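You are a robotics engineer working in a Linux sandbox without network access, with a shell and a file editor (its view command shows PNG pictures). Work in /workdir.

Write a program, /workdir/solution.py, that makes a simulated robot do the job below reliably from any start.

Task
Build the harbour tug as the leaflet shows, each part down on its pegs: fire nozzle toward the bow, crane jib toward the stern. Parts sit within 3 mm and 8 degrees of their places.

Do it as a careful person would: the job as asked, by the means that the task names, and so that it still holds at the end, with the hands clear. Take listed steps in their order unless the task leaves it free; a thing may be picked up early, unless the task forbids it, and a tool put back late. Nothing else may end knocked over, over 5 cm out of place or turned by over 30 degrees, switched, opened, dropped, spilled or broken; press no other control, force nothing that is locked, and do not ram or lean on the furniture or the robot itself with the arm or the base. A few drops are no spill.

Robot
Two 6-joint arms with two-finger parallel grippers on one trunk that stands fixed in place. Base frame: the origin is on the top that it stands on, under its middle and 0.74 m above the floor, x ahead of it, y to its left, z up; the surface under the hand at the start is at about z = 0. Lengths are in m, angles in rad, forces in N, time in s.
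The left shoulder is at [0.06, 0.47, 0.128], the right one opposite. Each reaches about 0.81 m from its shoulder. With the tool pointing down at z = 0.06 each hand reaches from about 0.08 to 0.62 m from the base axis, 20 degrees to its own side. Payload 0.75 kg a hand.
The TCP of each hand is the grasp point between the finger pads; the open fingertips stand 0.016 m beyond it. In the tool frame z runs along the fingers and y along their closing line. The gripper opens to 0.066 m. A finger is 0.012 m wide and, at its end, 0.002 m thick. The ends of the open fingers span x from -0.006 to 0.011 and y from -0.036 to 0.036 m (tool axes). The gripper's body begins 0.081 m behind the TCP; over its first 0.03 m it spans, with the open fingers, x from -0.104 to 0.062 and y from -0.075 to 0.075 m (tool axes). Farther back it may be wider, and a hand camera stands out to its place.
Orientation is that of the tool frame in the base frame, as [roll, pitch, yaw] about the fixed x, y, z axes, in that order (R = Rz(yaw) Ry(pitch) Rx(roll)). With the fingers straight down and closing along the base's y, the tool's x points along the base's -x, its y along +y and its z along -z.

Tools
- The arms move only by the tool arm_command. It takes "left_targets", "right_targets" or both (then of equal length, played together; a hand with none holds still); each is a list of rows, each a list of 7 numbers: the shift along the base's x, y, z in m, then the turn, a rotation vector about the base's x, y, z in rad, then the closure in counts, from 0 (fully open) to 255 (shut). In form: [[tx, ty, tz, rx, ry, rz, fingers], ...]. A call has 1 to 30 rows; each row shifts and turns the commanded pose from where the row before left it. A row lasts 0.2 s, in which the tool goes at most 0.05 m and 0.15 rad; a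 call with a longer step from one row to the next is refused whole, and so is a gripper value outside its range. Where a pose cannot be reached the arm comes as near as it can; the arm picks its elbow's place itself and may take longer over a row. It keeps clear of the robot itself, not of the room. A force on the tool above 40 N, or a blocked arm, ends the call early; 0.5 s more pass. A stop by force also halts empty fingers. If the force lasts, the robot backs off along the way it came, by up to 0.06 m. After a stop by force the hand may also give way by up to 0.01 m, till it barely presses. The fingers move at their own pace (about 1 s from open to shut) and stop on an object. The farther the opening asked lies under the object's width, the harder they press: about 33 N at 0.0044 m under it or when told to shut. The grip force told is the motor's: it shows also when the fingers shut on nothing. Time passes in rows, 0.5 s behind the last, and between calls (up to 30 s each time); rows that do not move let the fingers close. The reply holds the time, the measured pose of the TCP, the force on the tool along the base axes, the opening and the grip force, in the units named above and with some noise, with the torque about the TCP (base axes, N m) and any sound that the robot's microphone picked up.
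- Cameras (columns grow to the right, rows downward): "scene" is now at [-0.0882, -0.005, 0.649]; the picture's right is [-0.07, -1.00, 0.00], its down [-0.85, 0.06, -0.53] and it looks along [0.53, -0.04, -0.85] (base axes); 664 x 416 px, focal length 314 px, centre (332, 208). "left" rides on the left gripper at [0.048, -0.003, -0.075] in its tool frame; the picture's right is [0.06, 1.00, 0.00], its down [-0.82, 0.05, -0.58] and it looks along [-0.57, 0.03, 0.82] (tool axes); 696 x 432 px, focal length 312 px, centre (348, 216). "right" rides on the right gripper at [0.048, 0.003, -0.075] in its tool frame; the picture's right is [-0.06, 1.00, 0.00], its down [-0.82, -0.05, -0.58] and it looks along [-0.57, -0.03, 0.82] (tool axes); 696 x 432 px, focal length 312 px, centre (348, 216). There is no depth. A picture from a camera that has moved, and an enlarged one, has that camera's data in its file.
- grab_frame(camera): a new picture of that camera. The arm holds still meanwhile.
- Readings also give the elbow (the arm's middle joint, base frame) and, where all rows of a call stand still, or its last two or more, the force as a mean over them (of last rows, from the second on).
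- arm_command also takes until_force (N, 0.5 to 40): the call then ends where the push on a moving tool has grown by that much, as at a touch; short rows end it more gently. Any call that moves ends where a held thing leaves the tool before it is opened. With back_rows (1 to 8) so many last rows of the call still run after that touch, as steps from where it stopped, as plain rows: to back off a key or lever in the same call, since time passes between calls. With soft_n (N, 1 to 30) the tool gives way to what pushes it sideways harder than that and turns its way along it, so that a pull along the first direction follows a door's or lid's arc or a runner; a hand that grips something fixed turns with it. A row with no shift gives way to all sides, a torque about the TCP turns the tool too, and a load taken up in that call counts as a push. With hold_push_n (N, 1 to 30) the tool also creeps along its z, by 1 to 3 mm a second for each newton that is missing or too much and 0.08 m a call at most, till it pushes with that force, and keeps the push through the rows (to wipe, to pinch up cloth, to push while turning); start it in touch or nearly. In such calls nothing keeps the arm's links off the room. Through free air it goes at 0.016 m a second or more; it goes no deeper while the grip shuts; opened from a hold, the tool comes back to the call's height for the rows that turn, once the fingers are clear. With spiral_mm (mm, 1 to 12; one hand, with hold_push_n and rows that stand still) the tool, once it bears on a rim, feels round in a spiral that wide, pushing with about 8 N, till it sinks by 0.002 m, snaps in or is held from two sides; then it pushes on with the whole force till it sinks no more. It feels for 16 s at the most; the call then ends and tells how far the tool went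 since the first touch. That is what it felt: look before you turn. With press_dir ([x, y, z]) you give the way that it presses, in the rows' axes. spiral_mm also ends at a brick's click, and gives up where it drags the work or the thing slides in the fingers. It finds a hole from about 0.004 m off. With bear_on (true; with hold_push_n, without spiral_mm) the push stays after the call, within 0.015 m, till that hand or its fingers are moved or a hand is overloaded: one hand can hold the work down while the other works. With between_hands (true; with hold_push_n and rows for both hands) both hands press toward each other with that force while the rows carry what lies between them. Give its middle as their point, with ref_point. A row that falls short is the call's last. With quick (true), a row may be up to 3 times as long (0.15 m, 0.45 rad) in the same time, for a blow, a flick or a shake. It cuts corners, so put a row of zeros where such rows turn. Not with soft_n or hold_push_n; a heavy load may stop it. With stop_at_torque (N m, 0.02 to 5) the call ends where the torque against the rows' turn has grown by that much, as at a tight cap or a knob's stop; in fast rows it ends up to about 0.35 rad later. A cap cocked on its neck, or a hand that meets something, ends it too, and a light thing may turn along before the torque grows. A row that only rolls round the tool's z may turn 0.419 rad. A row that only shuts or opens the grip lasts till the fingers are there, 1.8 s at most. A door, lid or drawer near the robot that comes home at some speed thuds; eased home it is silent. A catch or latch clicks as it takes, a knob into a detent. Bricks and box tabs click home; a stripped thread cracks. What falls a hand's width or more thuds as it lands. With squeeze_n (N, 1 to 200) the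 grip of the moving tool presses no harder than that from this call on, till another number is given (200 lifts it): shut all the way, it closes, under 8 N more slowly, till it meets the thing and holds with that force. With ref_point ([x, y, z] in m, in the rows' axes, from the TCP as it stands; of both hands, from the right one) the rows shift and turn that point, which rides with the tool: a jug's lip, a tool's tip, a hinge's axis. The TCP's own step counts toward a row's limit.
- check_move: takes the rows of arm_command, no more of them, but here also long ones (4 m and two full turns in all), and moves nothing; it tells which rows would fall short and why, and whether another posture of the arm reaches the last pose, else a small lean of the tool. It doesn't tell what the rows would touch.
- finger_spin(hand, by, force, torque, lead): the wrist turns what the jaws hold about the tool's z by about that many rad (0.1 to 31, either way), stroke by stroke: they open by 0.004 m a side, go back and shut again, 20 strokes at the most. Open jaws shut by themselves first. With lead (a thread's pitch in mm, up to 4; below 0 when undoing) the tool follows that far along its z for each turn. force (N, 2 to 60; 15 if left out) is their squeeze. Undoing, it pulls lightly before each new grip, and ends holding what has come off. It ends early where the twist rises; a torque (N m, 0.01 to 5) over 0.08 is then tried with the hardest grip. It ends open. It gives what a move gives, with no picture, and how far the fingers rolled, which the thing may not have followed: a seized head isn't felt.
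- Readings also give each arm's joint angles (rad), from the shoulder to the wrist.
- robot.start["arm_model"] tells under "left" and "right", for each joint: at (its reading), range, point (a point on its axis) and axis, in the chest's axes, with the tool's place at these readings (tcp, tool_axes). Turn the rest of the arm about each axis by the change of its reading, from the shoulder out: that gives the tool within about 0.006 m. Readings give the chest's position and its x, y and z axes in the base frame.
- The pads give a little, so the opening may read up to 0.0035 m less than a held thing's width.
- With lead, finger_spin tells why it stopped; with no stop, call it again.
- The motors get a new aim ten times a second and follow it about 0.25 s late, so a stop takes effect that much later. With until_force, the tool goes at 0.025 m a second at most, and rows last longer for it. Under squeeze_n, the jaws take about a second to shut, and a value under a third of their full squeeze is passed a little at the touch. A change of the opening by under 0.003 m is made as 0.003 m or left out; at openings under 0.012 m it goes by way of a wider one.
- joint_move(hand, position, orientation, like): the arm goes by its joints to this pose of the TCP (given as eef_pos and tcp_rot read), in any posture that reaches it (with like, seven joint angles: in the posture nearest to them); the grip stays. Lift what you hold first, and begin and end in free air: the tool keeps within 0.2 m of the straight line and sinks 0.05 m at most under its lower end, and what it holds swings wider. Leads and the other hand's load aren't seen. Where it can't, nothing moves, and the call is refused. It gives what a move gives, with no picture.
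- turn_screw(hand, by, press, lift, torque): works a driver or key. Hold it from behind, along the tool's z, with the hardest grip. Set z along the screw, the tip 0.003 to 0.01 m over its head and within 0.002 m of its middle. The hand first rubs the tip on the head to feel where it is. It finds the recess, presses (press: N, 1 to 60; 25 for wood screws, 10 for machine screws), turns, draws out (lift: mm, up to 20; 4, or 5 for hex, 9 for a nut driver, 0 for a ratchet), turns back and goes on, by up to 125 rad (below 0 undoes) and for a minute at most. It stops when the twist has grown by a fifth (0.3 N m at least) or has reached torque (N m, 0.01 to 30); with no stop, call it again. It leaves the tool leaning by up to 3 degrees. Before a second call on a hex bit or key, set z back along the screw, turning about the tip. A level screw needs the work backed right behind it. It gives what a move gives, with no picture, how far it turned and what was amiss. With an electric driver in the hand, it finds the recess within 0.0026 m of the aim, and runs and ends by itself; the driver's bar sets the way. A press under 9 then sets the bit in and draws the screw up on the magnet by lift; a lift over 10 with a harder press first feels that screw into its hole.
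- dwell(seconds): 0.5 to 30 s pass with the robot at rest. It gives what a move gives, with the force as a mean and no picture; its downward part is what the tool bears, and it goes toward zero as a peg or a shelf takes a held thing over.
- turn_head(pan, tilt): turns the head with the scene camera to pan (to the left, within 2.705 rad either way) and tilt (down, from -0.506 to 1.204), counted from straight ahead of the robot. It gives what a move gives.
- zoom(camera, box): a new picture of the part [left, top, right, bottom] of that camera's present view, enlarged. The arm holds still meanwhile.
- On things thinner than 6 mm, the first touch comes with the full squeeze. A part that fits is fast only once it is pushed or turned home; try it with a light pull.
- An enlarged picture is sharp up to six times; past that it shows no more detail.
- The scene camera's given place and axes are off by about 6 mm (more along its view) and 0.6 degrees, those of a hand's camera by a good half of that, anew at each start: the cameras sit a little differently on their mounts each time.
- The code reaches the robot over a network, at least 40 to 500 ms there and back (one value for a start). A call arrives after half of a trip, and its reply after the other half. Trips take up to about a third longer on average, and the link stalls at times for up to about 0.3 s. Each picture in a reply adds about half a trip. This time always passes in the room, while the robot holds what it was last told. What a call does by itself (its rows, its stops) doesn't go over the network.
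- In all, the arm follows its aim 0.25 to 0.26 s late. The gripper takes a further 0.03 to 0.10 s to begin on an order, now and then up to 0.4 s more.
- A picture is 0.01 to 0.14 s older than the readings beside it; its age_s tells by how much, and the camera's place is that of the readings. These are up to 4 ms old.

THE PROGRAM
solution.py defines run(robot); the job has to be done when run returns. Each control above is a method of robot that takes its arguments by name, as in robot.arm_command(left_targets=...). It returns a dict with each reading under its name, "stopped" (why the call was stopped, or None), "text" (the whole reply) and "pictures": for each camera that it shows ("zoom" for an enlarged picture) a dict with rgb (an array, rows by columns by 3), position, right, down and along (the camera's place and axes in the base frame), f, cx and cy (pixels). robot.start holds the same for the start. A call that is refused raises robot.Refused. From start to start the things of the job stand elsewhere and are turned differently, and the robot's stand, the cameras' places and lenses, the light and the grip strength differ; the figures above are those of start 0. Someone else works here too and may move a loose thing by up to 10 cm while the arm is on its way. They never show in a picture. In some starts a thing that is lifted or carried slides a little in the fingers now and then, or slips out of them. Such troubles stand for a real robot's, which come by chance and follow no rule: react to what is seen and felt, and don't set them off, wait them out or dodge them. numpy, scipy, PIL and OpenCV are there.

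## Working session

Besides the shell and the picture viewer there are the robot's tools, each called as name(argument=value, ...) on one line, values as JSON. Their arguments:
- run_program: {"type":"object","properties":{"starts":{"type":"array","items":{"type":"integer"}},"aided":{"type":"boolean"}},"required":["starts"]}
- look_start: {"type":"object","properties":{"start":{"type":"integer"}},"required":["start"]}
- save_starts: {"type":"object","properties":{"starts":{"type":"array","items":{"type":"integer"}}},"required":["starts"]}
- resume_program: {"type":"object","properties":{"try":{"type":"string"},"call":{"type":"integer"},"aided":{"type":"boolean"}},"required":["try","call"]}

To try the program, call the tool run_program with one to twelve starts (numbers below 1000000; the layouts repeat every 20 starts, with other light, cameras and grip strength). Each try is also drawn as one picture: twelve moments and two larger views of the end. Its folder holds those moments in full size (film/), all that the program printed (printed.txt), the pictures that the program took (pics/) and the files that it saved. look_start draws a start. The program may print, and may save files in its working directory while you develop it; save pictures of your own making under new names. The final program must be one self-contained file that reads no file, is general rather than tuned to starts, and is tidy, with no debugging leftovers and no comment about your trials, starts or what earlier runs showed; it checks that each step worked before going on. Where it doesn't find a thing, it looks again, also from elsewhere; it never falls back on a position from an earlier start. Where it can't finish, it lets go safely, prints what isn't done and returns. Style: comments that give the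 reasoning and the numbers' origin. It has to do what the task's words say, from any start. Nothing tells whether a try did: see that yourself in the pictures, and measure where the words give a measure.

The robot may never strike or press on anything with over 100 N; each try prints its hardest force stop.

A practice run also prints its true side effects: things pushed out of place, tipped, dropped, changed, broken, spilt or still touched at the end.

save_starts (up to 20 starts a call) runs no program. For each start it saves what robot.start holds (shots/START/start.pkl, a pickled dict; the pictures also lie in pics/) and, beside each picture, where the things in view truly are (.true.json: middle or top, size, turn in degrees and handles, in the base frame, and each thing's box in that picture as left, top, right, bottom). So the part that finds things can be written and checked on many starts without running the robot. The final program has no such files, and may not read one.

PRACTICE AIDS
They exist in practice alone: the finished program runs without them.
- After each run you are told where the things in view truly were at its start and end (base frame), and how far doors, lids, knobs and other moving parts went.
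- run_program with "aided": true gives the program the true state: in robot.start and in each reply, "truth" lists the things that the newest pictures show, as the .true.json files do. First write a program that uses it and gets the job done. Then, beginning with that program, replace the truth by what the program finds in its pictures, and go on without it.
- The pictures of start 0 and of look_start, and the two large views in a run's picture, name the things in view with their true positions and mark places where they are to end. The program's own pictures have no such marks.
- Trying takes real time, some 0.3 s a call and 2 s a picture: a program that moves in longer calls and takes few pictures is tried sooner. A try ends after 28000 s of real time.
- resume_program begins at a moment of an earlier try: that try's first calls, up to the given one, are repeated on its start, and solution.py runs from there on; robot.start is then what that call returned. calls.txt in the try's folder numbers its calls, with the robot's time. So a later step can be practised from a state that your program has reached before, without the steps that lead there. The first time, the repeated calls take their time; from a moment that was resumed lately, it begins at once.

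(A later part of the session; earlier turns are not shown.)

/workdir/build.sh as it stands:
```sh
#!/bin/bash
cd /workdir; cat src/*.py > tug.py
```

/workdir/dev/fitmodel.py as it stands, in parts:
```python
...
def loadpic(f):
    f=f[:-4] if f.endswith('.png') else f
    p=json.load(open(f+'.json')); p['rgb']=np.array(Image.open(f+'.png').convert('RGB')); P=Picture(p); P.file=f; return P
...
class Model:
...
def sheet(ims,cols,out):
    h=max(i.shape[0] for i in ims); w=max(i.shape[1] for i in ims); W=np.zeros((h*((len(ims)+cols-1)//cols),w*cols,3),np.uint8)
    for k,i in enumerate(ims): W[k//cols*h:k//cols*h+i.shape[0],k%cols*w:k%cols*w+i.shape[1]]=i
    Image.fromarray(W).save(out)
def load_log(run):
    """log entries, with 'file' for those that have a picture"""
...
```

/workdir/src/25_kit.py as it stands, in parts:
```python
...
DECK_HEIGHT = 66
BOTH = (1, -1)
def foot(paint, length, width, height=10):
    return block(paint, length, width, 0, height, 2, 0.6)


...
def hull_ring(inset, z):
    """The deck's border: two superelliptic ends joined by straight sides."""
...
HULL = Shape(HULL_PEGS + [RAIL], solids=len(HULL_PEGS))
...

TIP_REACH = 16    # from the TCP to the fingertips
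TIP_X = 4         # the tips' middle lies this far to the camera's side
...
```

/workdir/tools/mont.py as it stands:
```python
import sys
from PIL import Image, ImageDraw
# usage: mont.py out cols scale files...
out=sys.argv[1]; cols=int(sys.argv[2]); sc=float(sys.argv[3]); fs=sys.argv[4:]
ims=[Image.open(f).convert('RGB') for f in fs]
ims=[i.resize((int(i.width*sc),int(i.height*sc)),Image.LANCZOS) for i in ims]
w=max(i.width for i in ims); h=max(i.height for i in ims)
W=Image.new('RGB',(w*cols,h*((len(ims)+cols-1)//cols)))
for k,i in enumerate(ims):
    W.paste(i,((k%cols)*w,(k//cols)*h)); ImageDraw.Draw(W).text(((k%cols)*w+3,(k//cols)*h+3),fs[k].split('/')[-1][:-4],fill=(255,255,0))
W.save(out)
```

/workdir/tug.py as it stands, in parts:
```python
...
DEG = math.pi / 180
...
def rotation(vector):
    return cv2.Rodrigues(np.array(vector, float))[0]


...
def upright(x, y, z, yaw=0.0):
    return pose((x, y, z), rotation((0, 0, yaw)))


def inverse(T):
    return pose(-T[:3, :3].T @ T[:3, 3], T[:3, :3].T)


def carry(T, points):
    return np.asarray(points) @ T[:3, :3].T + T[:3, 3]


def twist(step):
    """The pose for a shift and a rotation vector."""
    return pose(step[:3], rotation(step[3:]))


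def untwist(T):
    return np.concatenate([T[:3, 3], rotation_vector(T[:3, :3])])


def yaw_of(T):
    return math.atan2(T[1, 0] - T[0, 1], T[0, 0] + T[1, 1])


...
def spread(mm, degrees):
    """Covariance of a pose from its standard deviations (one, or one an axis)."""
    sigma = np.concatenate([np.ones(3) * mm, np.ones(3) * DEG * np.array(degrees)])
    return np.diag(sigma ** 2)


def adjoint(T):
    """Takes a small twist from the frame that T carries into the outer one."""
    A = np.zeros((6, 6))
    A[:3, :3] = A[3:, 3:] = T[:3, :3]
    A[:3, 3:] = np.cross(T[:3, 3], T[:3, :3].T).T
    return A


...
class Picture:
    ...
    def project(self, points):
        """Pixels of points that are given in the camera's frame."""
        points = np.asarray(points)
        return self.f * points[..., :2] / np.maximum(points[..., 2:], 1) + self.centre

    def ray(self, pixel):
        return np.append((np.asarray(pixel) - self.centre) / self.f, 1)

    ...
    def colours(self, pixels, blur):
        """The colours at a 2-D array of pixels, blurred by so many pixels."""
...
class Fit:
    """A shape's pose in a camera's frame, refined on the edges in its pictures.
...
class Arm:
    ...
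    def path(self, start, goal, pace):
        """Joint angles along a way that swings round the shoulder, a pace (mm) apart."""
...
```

View /tmp/a.png

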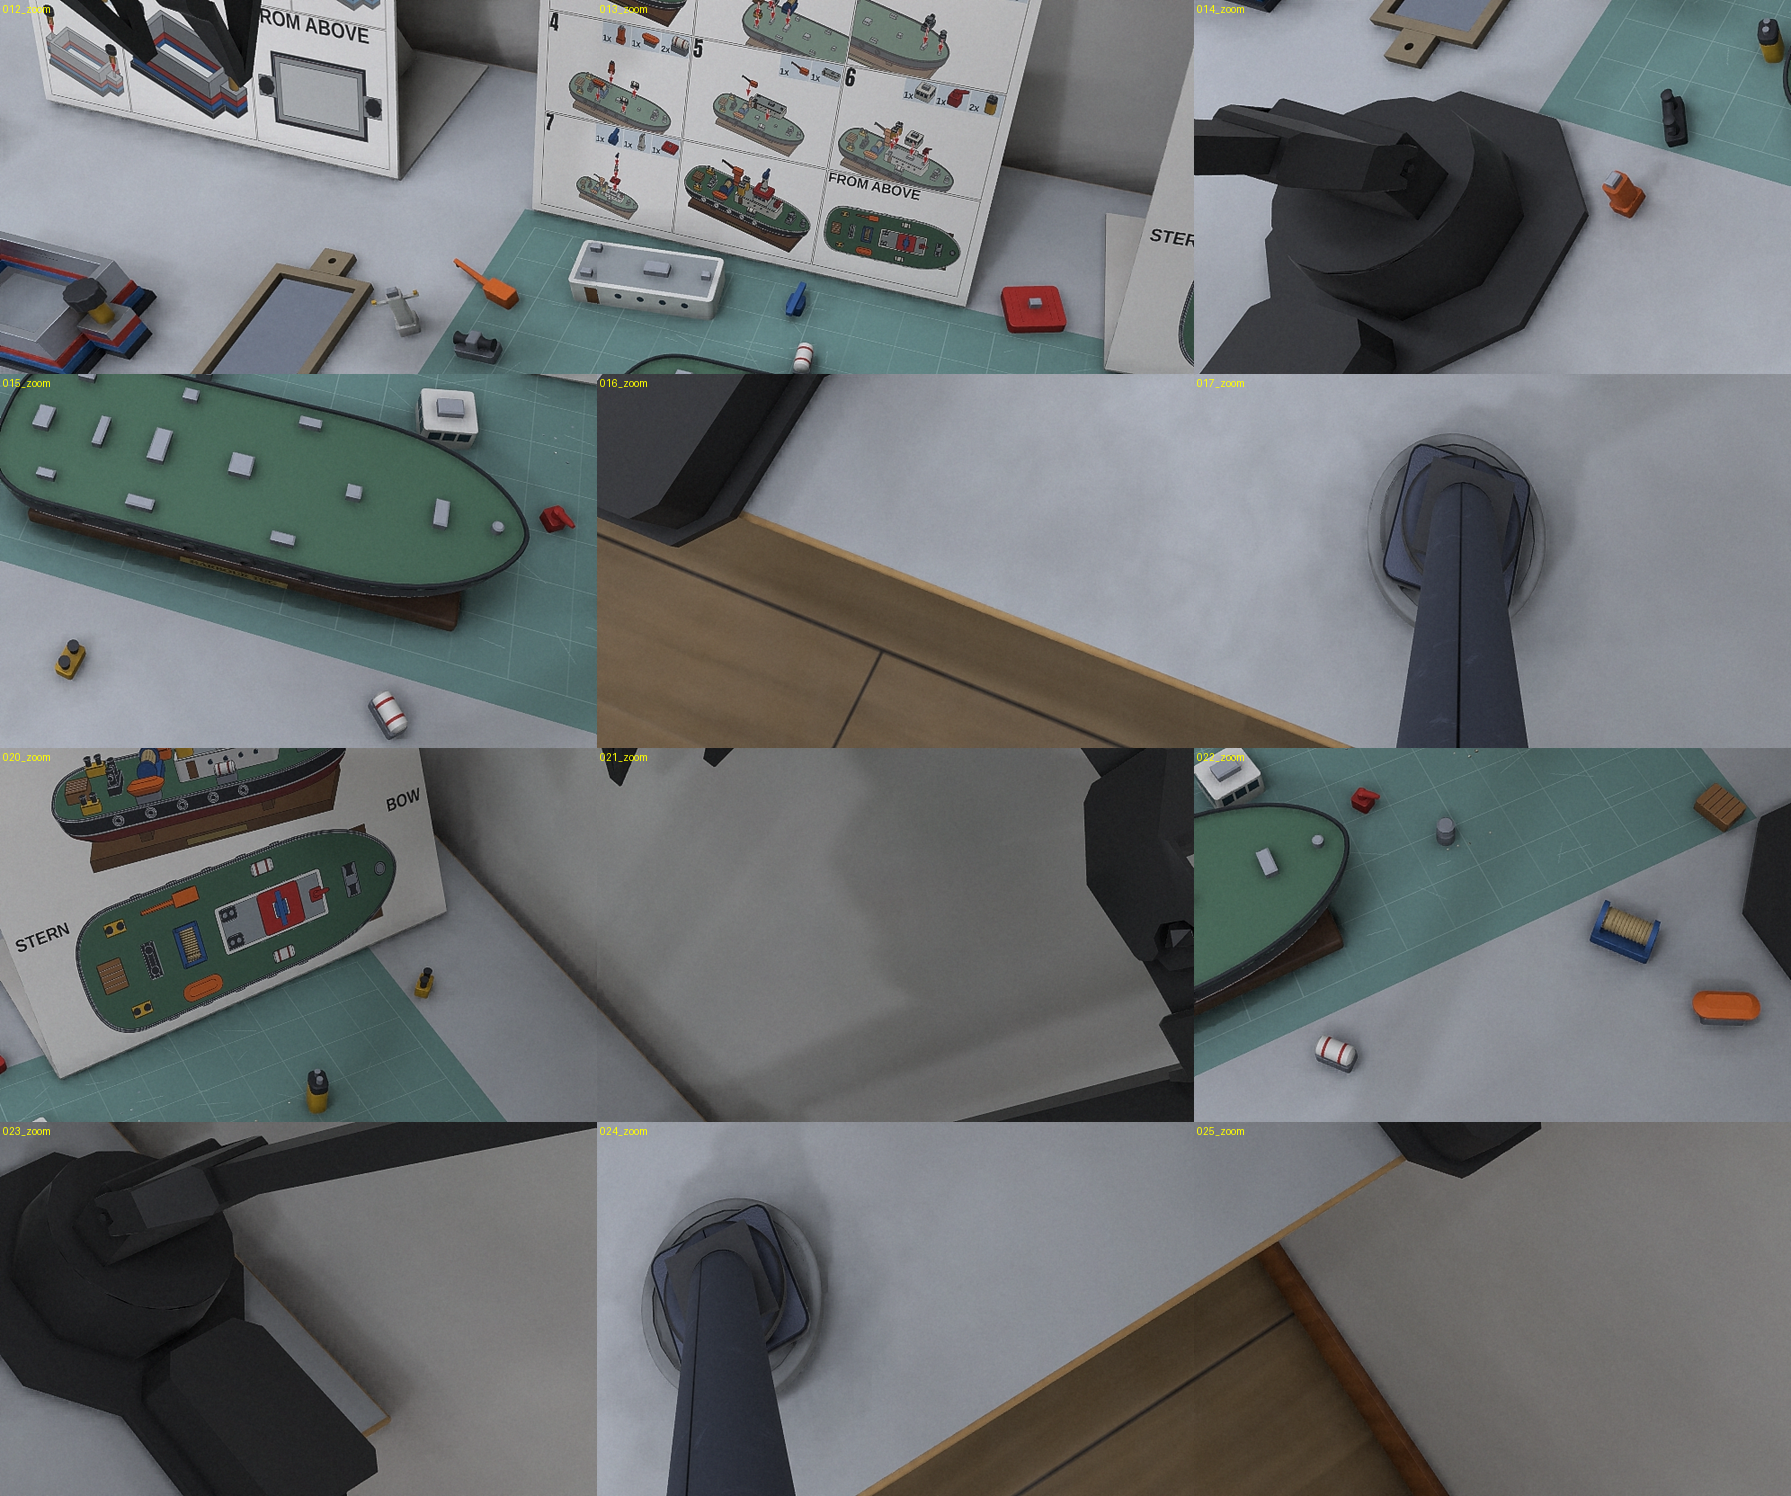

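View /tmp/b.png

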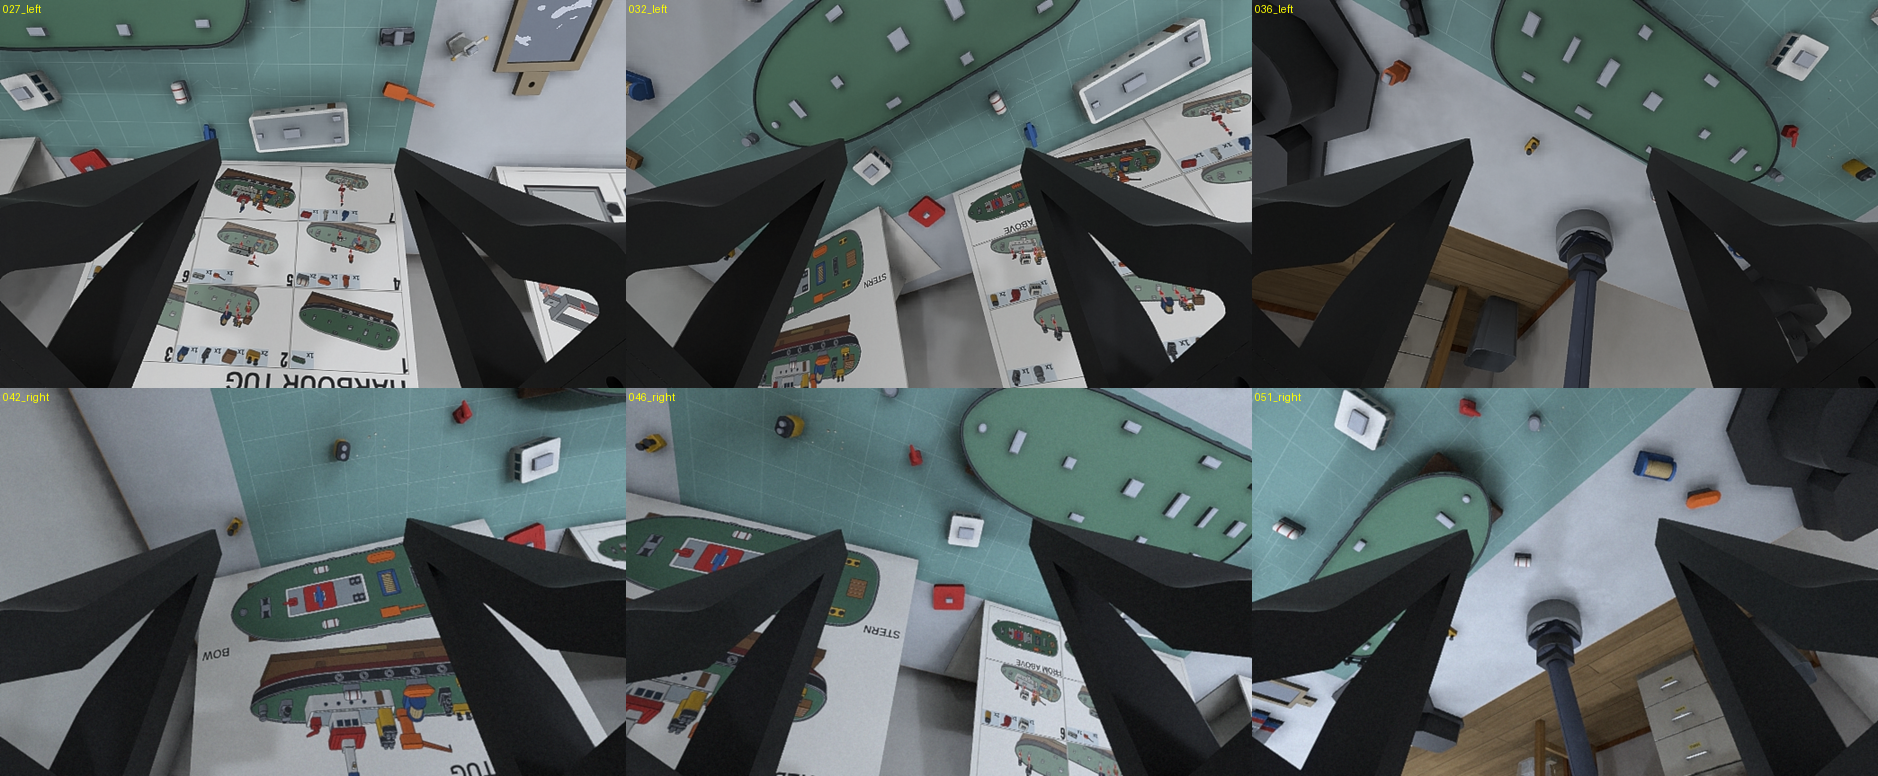

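```bash
cd /workdir && python3 - <<'E'
import sys; sys.path[:0]=['/workdir','/workdir/dev']
from fitmodel import *
from scipy.optimize import least_squares
np.set_printoptions(suppress=True,precision=1,linewidth=170)
def fit(f,c):
    P=loadpic(f); c=np.array(c,float)
    def cor(p):
        x,y,yaw,w,h,lean=p; T=upright(x,y,0,yaw)
        return carry(T,[(h*np.sin(lean),w/2,h*np.cos(lean)),(h*np.sin(lean),-w/2,h*np.cos(lean)),(0,-w/2,0),(0,w/2,0)])
    r=least_squares(lambda p:(P.project(carry(inverse(P.read),cor(p)))-c).ravel(),[500,0,0,380,250,0.3])
    print(r.x/[1,1,DEG,1,1,DEG],np.abs(r.fun).max())
fit('runs/013_start28/pics/011_scene',[(269,65),(410,84),(384,188),(265,161)])
fit('runs/013_start28/pics/011_scene',[(453,100),(636,122),(587,232),(422,199)])
fit('runs/013_start20/pics/012_scene',[(274,61),(418,82),(391,185),(271,160)])
fit('runs/013_start20/pics/012_scene',[(446,87),(626,115),(567,222),(416,192)])
fit('runs/013_start36/pics/011_scene',[(169,10),(316,33),(299,146),(181,129)])
fit('runs/013_start36/pics/011_scene',[(366,38),(549,63),(505,187),(344,156)])
fit('runs/013_start33/pics/011_scene',[(321,64),(466,83),(438,183),(312,160)])
fit('runs/013_start33/pics/011_scene',[(475,85),(654,107),(592,215),(445,183)])
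E
python3 tools/mont.py /tmp/a.png 4 0.75 $(for s in $(seq 0 19); do ls shots/$s/pics/*scene.png; done)
```

```text
[481.  230.4   1.  421.5 304.1  31.4] 1.1118029728303043
[ 482.6 -336.4    2.7  457.9  299.6   39.3] 2.121012514425445
[494.  210.1   1.1 417.  302.2  28.3] 0.4630270949148212
[ 501.8 -292.3    1.4  431.   300.4   32.6] 0.9075997988920221
[530.8 509.1   2.3 407.8 310.1  29.4] 3.439735818070062
[556.1 -45.    1.5 446.6 311.2  37. ] 0.6538901756514406
[549.8  72.6   3.1 434.7 301.9  33.7] 0.7238342167571545
[ 566.2 -383.3    1.5  438.   302.2   32.8] 1.414691365096985
```

View /tmp/a.png

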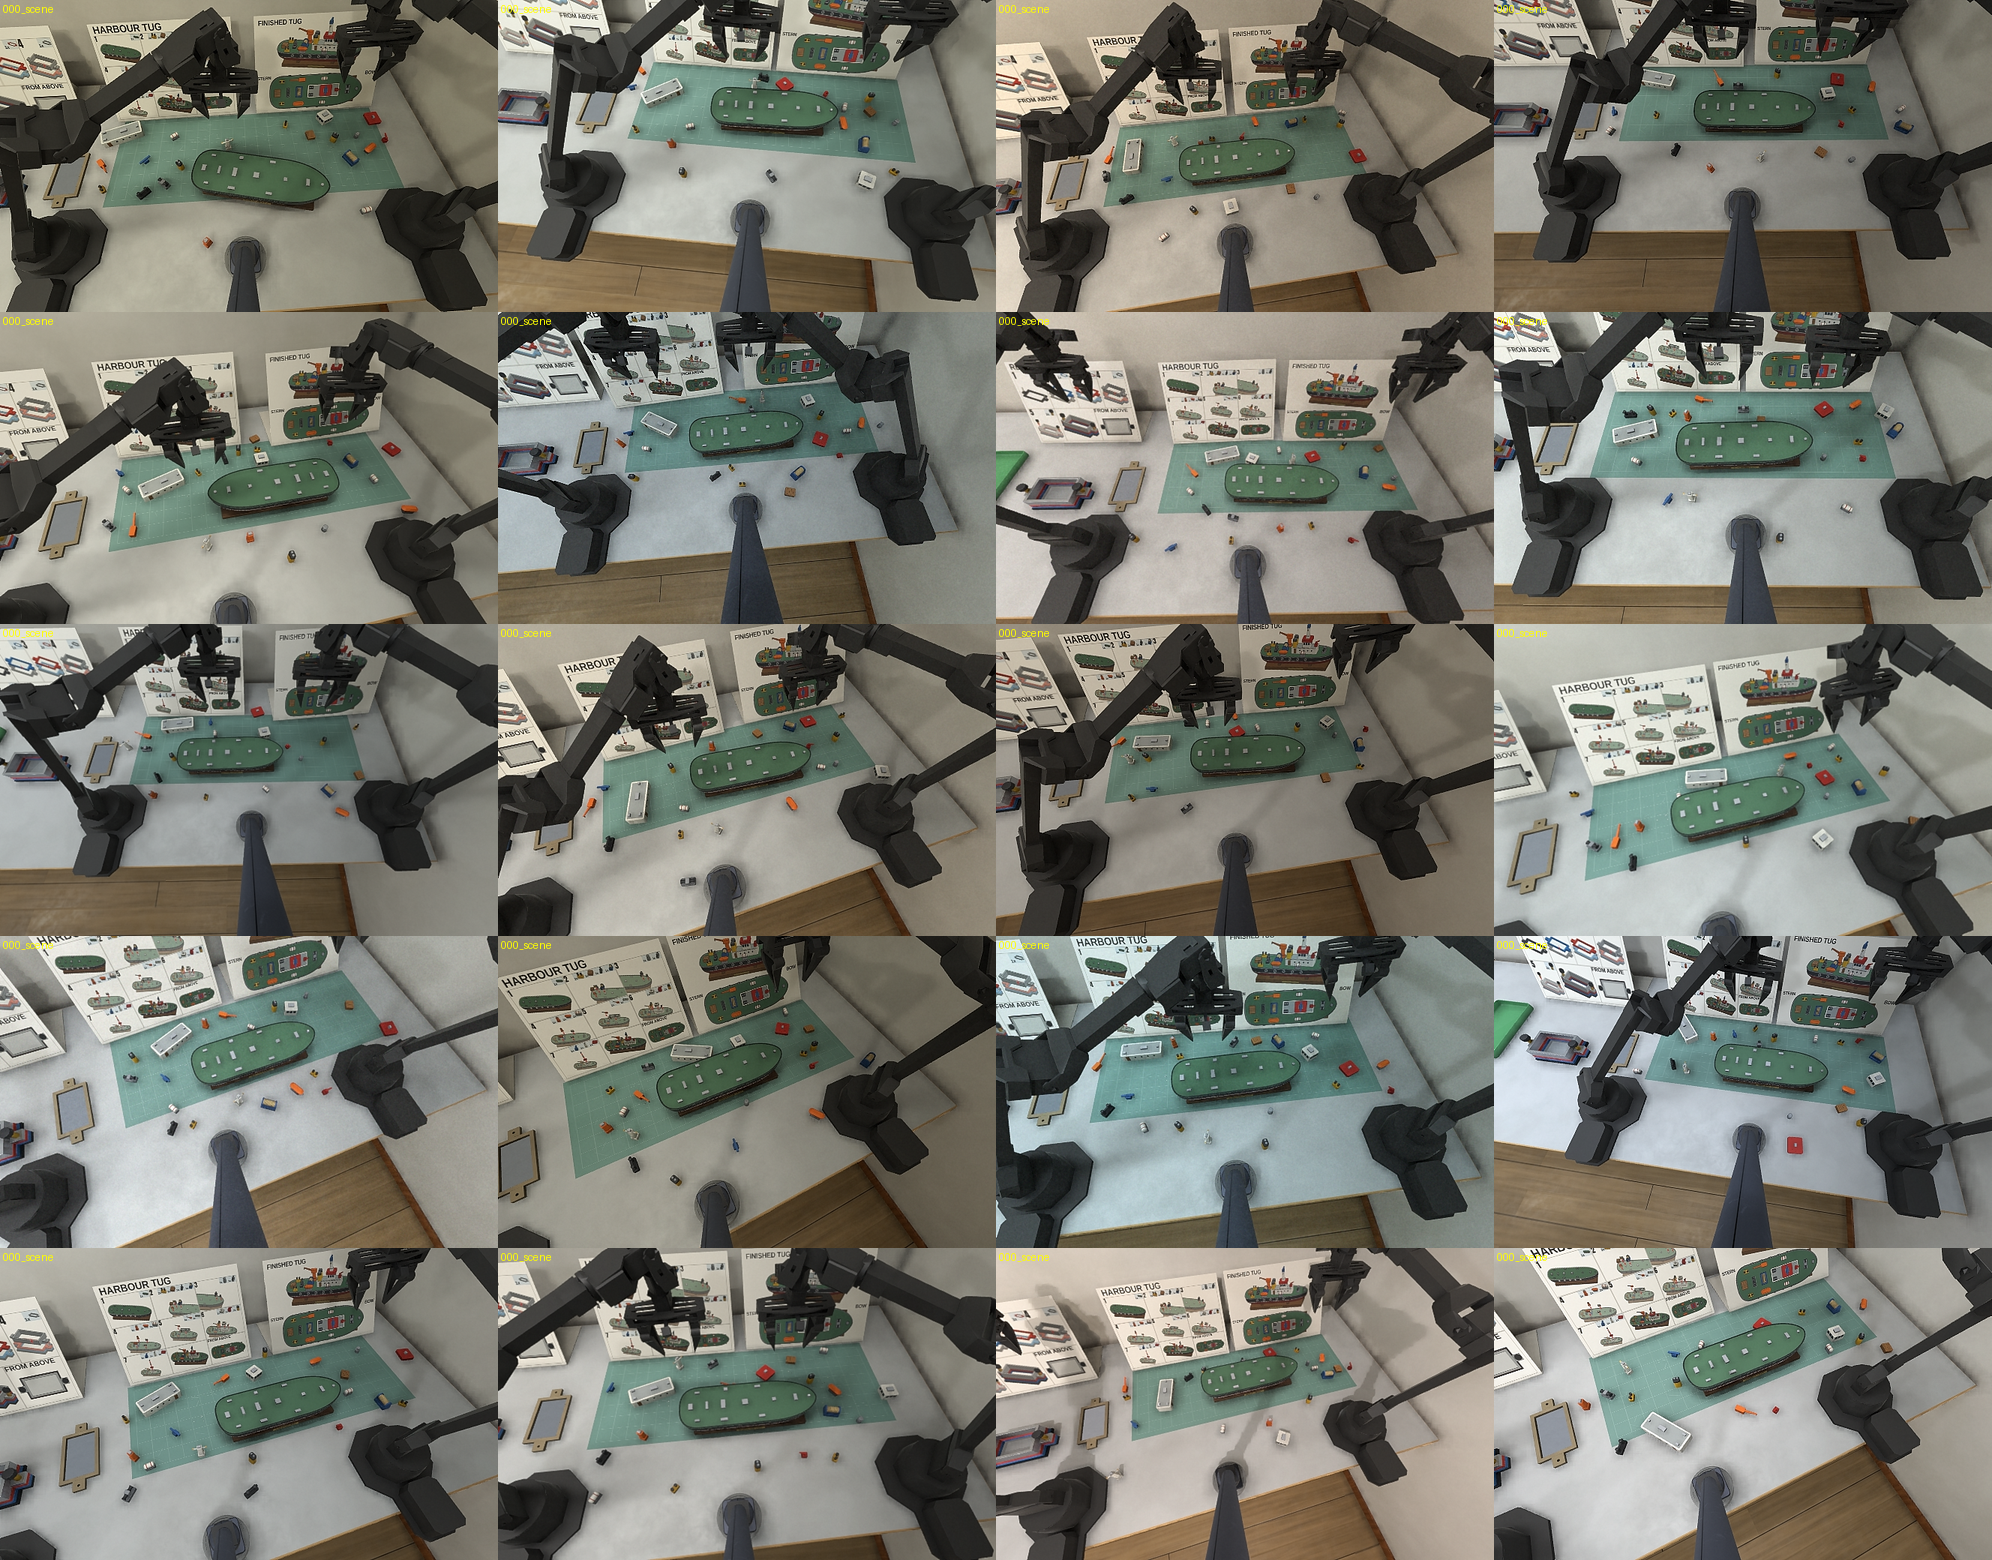

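```bash
cd /workdir && cat > dev/card1.py <<'E'
import sys; sys.path[:0]=['/workdir','/workdir/dev']
from fitmodel import *
np.set_printoptions(suppress=True,precision=1,linewidth=170)
def ground(P,u,v,z=0):
    d=P.read[:3,:3]@P.ray((u,v)); return P.read[:3,3]+d*(z-P.read[2,3])/d[2]
P=loadpic('runs/013_start28/pics/020_zoom'); a,b=ground(P,60/.9,329/.9),ground(P,445/.9,164/.9); print(a,b,np.linalg.norm(a-b))
a,b=ground(loadpic('runs/013_start28/pics/012_zoom'),533/.9,208/.9),ground(loadpic('runs/013_start28/pics/013_zoom'),369/.9,305/.9); print(a,b,np.linalg.norm(a-b))
M=Model('[("white",np.array([[[0,s*~210,0],[1,s*~210,0]][k] for s,k in ((1,1),(1,0),(-1,0),(-1,1))])[None]+np.array([[[0,0,0]],[[~148,0,~257]]]))]')
ims=[]
for st in (20,25,28,33,36,38):
    L=load_log(f'013_start{st}')
    for pan in (0.3,-0.45):
        P=loadpic([e['file'] for e in L[1:] if 'file' in e and e['tag']==('wide',pan)][0])
        # rectify onto plane leaning 30 deg at x=520
        s=np.arange(-150,380,2.); y=np.arange(1000,-900,-2.)
        X=np.stack(np.broadcast_arrays(520+s[::-1,None]*np.sin(30*DEG)*(s[::-1,None]>0)+s[::-1,None]*(s[::-1,None]<=0),y[None],s[::-1,None].clip(0)*np.cos(30*DEG)),-1)
        im=P.colours(P.project(carry(inverse(P.read),X)),0.5).clip(0,255).astype(np.uint8); ims.append(im)
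sheet(ims,2,'/tmp/a.png')
E
python3 dev/card1.py
```

```text
[448.3 -99.    0. ] [ 481.6 -518.3    0. ] 420.65386510175546
[477.2 445.7   0. ] [480.8  20.4   0. ] 425.3388924081155
```

View /tmp/a.png

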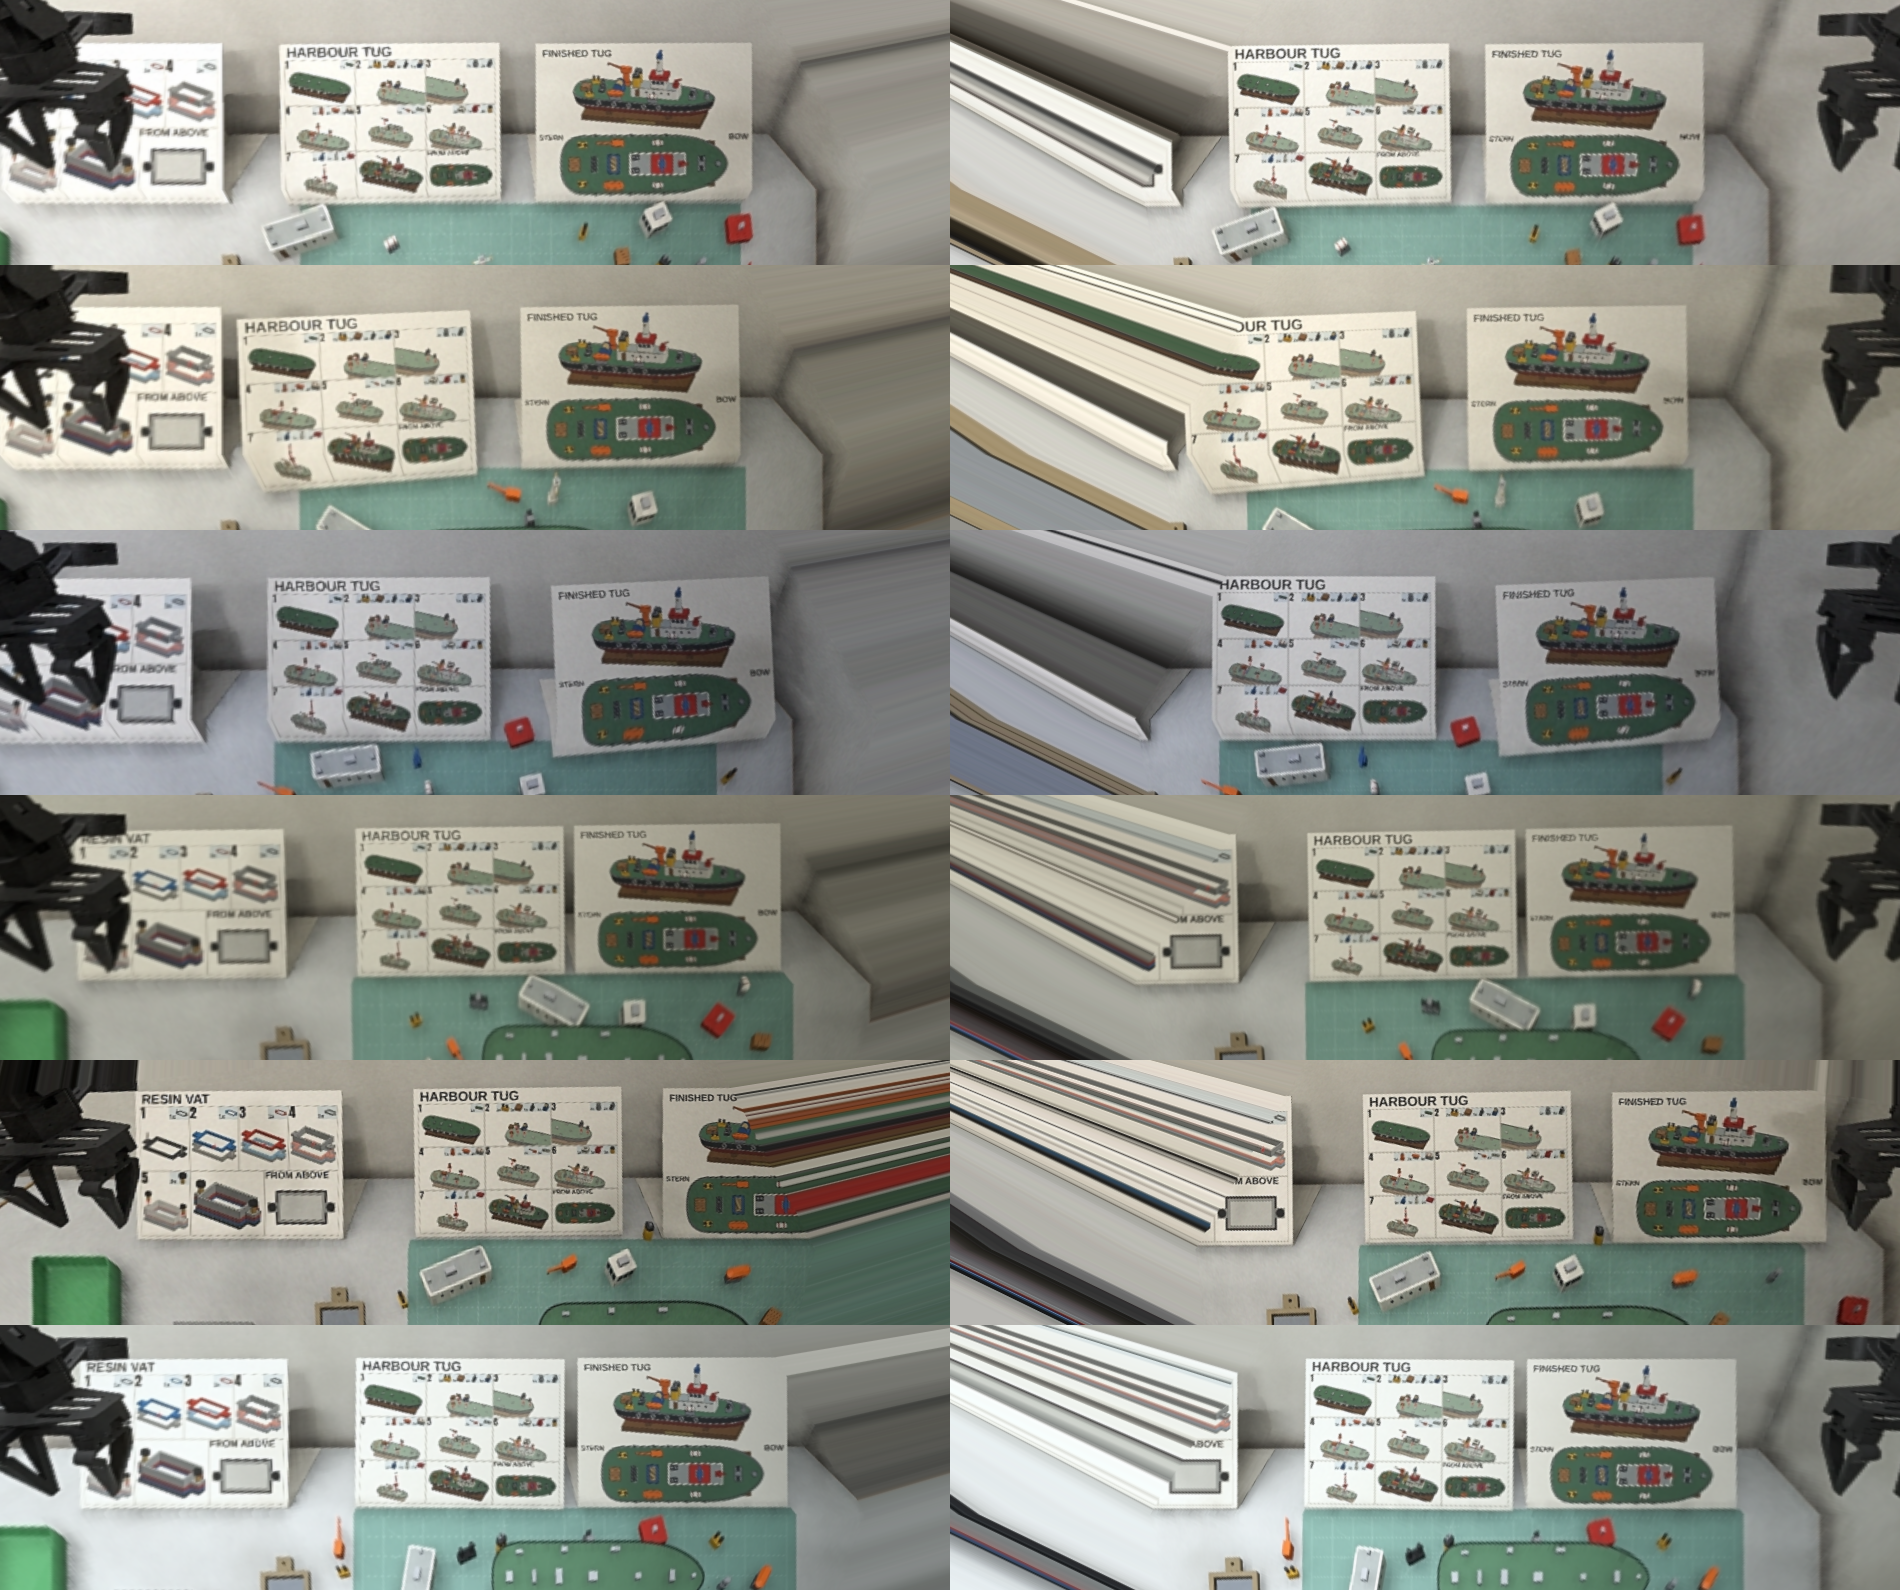

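```bash
cd /workdir && cat > src/36_scan.py <<'E'

def grid(xs, ys, z):
    return np.array([(x, y, z) for x in xs for y in ys], np.float32)


def scan(level, picture, camera, inner, outer, places, yaws):
    """Tries an outline at every place and yaw, as pairs of points astride it.

    A pair counts for it where the level is 0.1 or more higher at the inner
    point. Gives each place's best score, from -1 to 1, and the yaw of that.
    """
    view = inverse(camera).astype(np.float32)
    origins = carry(view, places)[:, None]
    scores = []
    for yaw in yaws:
        turn = (view[:3, :3] @ rotation((0, 0, yaw))).astype(np.float32)
        within, without = (cv2.remap(level, picture.project(origins + points @ turn.T).astype(np.float32), None,
                                     cv2.INTER_LINEAR, borderValue=math.nan) for points in (inner, outer))
        scores.append(np.nan_to_num(np.tanh((within - without) / 0.1)).mean(1))
    return np.max(scores, 0), np.asarray(yaws)[np.argmax(scores, 0)]


def scan_for_hull(picture, camera):
    """The rough pose of the deck, which is greener than the mat and the table."""
    red, green, blue = np.log(cv2.GaussianBlur(picture.rgb, (0, 0), 1) + 10).transpose(2, 0, 1)
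    level = 0.5 * np.minimum(green - red, green - blue)
    inner, outer = (hull_ring(inset, 0)[::2] for inset in (14, -8))
    places = grid(range(100, 520, 10), range(-500, 400, 10), DECK_HEIGHT)
    scores, yaws = scan(level, picture, camera, inner, outer, places, np.arange(0, 360, 4) * DEG)
    return upright(*places[scores.argmax()], yaws[scores.argmax()]), scores.max()


def scan_for_cards(picture, camera):
    """The standing leaflets, as (score, pose): their paper is the brightest thing about."""
    level = np.log(picture.rgb.mean(2) + 10)
    inner, outer = (card_points(inset, 12)[[0, -1]].reshape(-1, 3) for inset in (4, -4))
    places = grid(range(380, 640, 4), range(-700, 800, 5), 0)
    scores, yaws = scan(level, picture, camera, card_border(4), card_border(-4), places, np.arange(-9, 10, 1.5) * DEG)
    found = []
    while scores.max() > 0.3:
        k = scores.argmax()
        found.append((scores[k], upright(*places[k], yaws[k])))
        scores[np.abs(places[:, 1] - places[k, 1]) < 0.95 * CARD_WIDTH] = 0
    return found
E
python3 - <<'E'
import re
s=open('/workdir/src/36_scan.py').read()
s=s.replace("    inner, outer = (card_points(inset, 12)[[0, -1]].reshape(-1, 3) for inset in (4, -4))\n","")
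open('/workdir/src/36_scan.py','w').write(s)
s=open('/workdir/src/25_kit.py').read()
s=s.replace('''TIP_REACH = 16 ''','''# The leaflets are A3 cards that lean back; the origin is the middle of the foot.
CARD_WIDTH, CARD_HEIGHT, CARD_LEAN = 420, 297, 30 * DEG


def on_card(across, upward):
    return np.stack(np.broadcast_arrays(upward * math.sin(CARD_LEAN), across, upward * math.cos(CARD_LEAN)), -1)


def card_border(inset):
    share = np.linspace(0.03, 0.97, 14)
    return np.vstack([*(on_card((share - 0.5) * CARD_WIDTH, up) for up in (inset, CARD_HEIGHT - inset)),
                      *(on_card(s * (CARD_WIDTH / 2 - inset), share * CARD_HEIGHT) for s in BOTH)])


TIP_REACH = 16 ''')
open('/workdir/src/25_kit.py','w').write(s)
E
./build.sh; cat > dev/scan1.py <<'E'
import sys,time; sys.path[:0]=['/workdir','/workdir/dev']
from fitmodel import *
np.set_printoptions(suppress=True,precision=1,linewidth=170)
for st in (20,25,28,33,36,38):
    L=load_log(f'013_start{st}'); t=L[0]['res']['truth'][0]; print(st,t['centre'],t['yaw'])
    for pan in (0.3,-0.45):
        P=loadpic([e['file'] for e in L[1:] if 'file' in e and e['tag']==('wide',pan)][0])
        t0=time.time(); T,s=scan_for_hull(P,P.read); t1=time.time()
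        g=inverse(P.read)@T; f=Fit(HULL,[P],g,spread((10,10,8),(0.6,0.6,4)),(),None,5.0); W=P.read@f.T
        print('   hull %.2f'%s,T[:2,3],round(yaw_of(T)/DEG),'fit q %.2f'%f.quality,W[:3,3],'%.1f'%(yaw_of(W)/DEG),'%.1fs'%(t1-t0),end=' | ')
        t1=time.time(); print([(round(float(s),2),int(T[0,3]),int(T[1,3]),round(yaw_of(T)/DEG,1)) for s,T in scan_for_cards(P,P.read)],'%.1fs'%(time.time()-t1))
E
python3 dev/scan1.py
```

```text
20 [0.201, -0.052, 0.037] -103.0
   hull 0.62 [210. -50.] -104 fit q 0.75 [205.9 -53.8  65.3] -103.1 1.0s | [(0.77, 500, -280, 0.0), (0.69, 508, 225, 0.0), (0.63, 504, 760, 3.0)] 1.2s
   hull 0.64 [200. -60.] -104 fit q 0.77 [200.9 -55.6  66.4] -103.2 0.7s | [(0.7, 492, -280, -1.5), (0.69, 504, 205, 1.5)] 1.0s
25 [0.257, -0.025, 0.037] -88.0
   hull 0.62 [260. -30.] -88 fit q 0.75 [256.  -29.3  74.1] -87.9 0.7s | [(0.63, 496, -250, -1.5), (0.61, 480, 260, 4.5), (0.55, 492, 750, 0.0)] 1.1s
   hull 0.59 [260. -30.] -88 fit q 0.74 [252.4 -25.   74.1] -88.1 0.8s | [(0.63, 488, -250, 1.5), (0.56, 476, 260, 4.5)] 1.1s
28 [0.256, 0.07, 0.037] -89.0
   hull 0.57 [250.  70.] -88 fit q 0.76 [244.8  70.2  70.3] -88.8 0.6s | [(0.69, 464, -315, 4.5), (0.69, 492, 225, 1.5), (0.43, 472, 795, 0.0)] 1.0s
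   hull 0.57 [250.  80.] -88 fit q 0.77 [245.4  76.7  71.1] -88.7 0.6s | [(0.72, 468, -310, 4.5), (0.71, 496, 240, 0.0)] 1.0s
33 [0.311, -0.152, 0.037] -91.0
   hull 0.60 [ 320. -160.] -88 fit q 0.69 [ 319.4 -154.3   63.7] -90.8 0.7s | [(0.75, 536, 645, 1.5), (0.75, 556, -365, -1.5), (0.71, 560, 70, 1.5)] 1.1s
   hull 0.62 [ 310. -160.] -88 fit q 0.72 [ 315.  -157.6   62.2] -90.6 0.7s | [(0.98, 536, 75, 1.5), (0.8, 548, -370, 0.0), (0.39, 520, 635, 1.5)] 1.1s
36 [0.292, -0.239, 0.037] -89.0
   hull 0.63 [ 300. -260.] -88 fit q 0.79 [ 293.  -253.7   72.8] -89.5 0.7s | [(0.77, 564, 540, 1.5), (0.59, 580, -30, 1.5), (0.44, 552, -545, 1.5)] 1.1s
   hull 0.63 [ 290. -260.] -88 fit q 0.79 [ 286.1 -252.4   69.8] -89.5 0.8s | [(0.72, 560, -45, 1.5), (0.64, 564, -550, 1.5), (0.37, 532, 530, 0.0)] 1.2s
38 [0.344, -0.166, 0.037] -90.0
   hull 0.63 [ 340. -170.] -88 fit q 0.72 [ 338.8 -171.5   70.1] -89.2 0.8s | [(0.71, 552, 75, 0.0), (0.71, 540, -370, -1.5), (0.7, 548, 645, 3.0)] 1.3s
   hull 0.63 [ 340. -170.] -88 fit q 0.75 [ 341.4 -169.7   67. ] -90.0 0.7s | [(0.77, 540, -365, -1.5), (0.66, 536, 85, 0.0), (0.34, 540, 645, -1.5)] 1.1s
```

```bash
cd /workdir && python3 - <<'E'
s=open('/workdir/src/36_scan.py').read()
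s=s.replace("    level = np.log(picture.rgb.mean(2) + 10)\n","    # Closing wipes out the lines that are printed near a card's border.\n    level = cv2.morphologyEx(np.log(picture.rgb.mean(2) + 10), cv2.MORPH_CLOSE, np.ones((3, 3)))\n")
open('/workdir/src/36_scan.py','w').write(s)
E
./build.sh; cat > dev/scan2.py <<'E'
import sys,time; sys.path[:0]=['/workdir','/workdir/dev']
from fitmodel import *
np.set_printoptions(suppress=True,precision=1,linewidth=170)
ims=[]
for st in (20,25,28,33,36,38):
    L=load_log(f'013_start{st}'); t=L[0]['res']['truth'][0]; print(st,t['centre'],t['yaw'])
    Ht=upright(1000*t['centre'][0],1000*t['centre'][1],66,t['yaw']*DEG)
    Ps=[loadpic([e['file'] for e in L[1:] if 'file' in e and e['tag']==('wide',pan)][0]) for pan in (0.3,-0.45)]
    errs=[]
    for P in Ps:
        g=inverse(P.read)@Ht; sh=adjoint(inverse(g)); D=sh@spread((5,5,8),0.6)@sh.T
        T,s=scan_for_hull(P,P.read); f=Fit(HULL,[P],g,D,(),inverse(P.read)@T,5.0); errs.append(untwist(inverse(P.read)@Ht@inverse(f.T)))
    print(np.array(errs)/[1,1,1,DEG,DEG,DEG])
    for P in Ps:
        cam=P.read@twist(np.mean(errs,0)); C=scan_for_cards(P,cam)
        print('   ',[(round(float(s),2),int(T[0,3]),int(T[1,3]),round(yaw_of(T)/DEG,1)) for s,T in C])
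        im=cv2.resize(P.rgb.astype(np.uint8),None,fx=1.5,fy=1.5)
        for s,T in C:
            for u,v in (P.project(carry(inverse(cam)@T,card_border(0)))+0.5)*1.5-0.5: cv2.circle(im,(round(u),round(v)),1,(255,0,255),-1)
        ims.append(im[:360])
sheet(ims,2,'/tmp/a.png')
E
python3 dev/scan2.py
```

```text
20 [0.201, -0.052, 0.037] -103.0
[[ 1.1 -1.5 -3.  -0.4 -0.4  0.1]
 [-0.4 -5.2  1.3 -0.6 -0.3 -0. ]]
    [(0.9, 492, -275, 0.0), (0.89, 492, 215, 1.5), (0.54, 496, 760, 3.0)]
    [(0.83, 496, -275, 0.0), (0.69, 484, 215, 1.5)]
25 [0.257, -0.025, 0.037] -88.0
[[-1.7  0.5  7.7 -0.2 -0.2  0.2]
 [-0.2 -2.5 10.  -0.3 -0.2  0. ]]
    [(0.93, 496, -250, 1.5), (0.83, 460, 260, 6.0), (0.62, 492, 755, 1.5)]
    [(0.82, 492, -245, 0.0), (0.55, 464, 260, 4.5)]
28 [0.256, 0.07, 0.037] -89.0
[[ 4.2 -1.1  9.1  0.5 -0.   0.3]
 [-1.6 -4.5  9.8  0.2  0.3  0.2]]
    [(0.88, 488, 230, 1.5), (0.8, 472, -315, 4.5), (0.55, 488, 795, 1.5)]
    [(0.81, 476, -320, 4.5), (0.73, 492, 230, 1.5)]
33 [0.311, -0.152, 0.037] -91.0
[[ 0.9 -1.1 -7.7 -0.2 -0.4  0.6]
 [ 7.4 -1.1 -5.5 -0.4 -0.8  1.3]]
    [(0.98, 540, -365, 0.0), (0.83, 540, 80, 0.0), (0.69, 548, 655, 3.0)]
    [(0.79, 544, -365, -1.5), (0.65, 540, 80, 1.5), (0.37, 540, 655, 0.0)]
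36 [0.292, -0.239, 0.037] -89.0
[[-2.3 -6.6  2.2 -0.6 -1.   0.2]
 [-4.7 -5.6  2.5 -0.7 -0.8  0. ]]
    [(0.83, 544, 550, 1.5), (0.83, 552, -20, 0.0), (0.48, 532, -520, 0.0)]
    [(0.83, 544, -525, 0.0), (0.82, 552, -20, 0.0), (0.37, 536, 545, 0.0)]
38 [0.344, -0.166, 0.037] -90.0
[[-1.1 -2.7  2.1 -0.  -0.3  0.3]
 [-1.8 -0.4  1.5 -0.  -0.2  0.2]]
    [(0.86, 540, 90, -1.5), (0.85, 540, -365, 0.0), (0.66, 548, 650, 3.0)]
    [(0.85, 544, -365, 0.0), (0.72, 536, 90, -1.5), (0.33, 548, 650, -1.5)]
```

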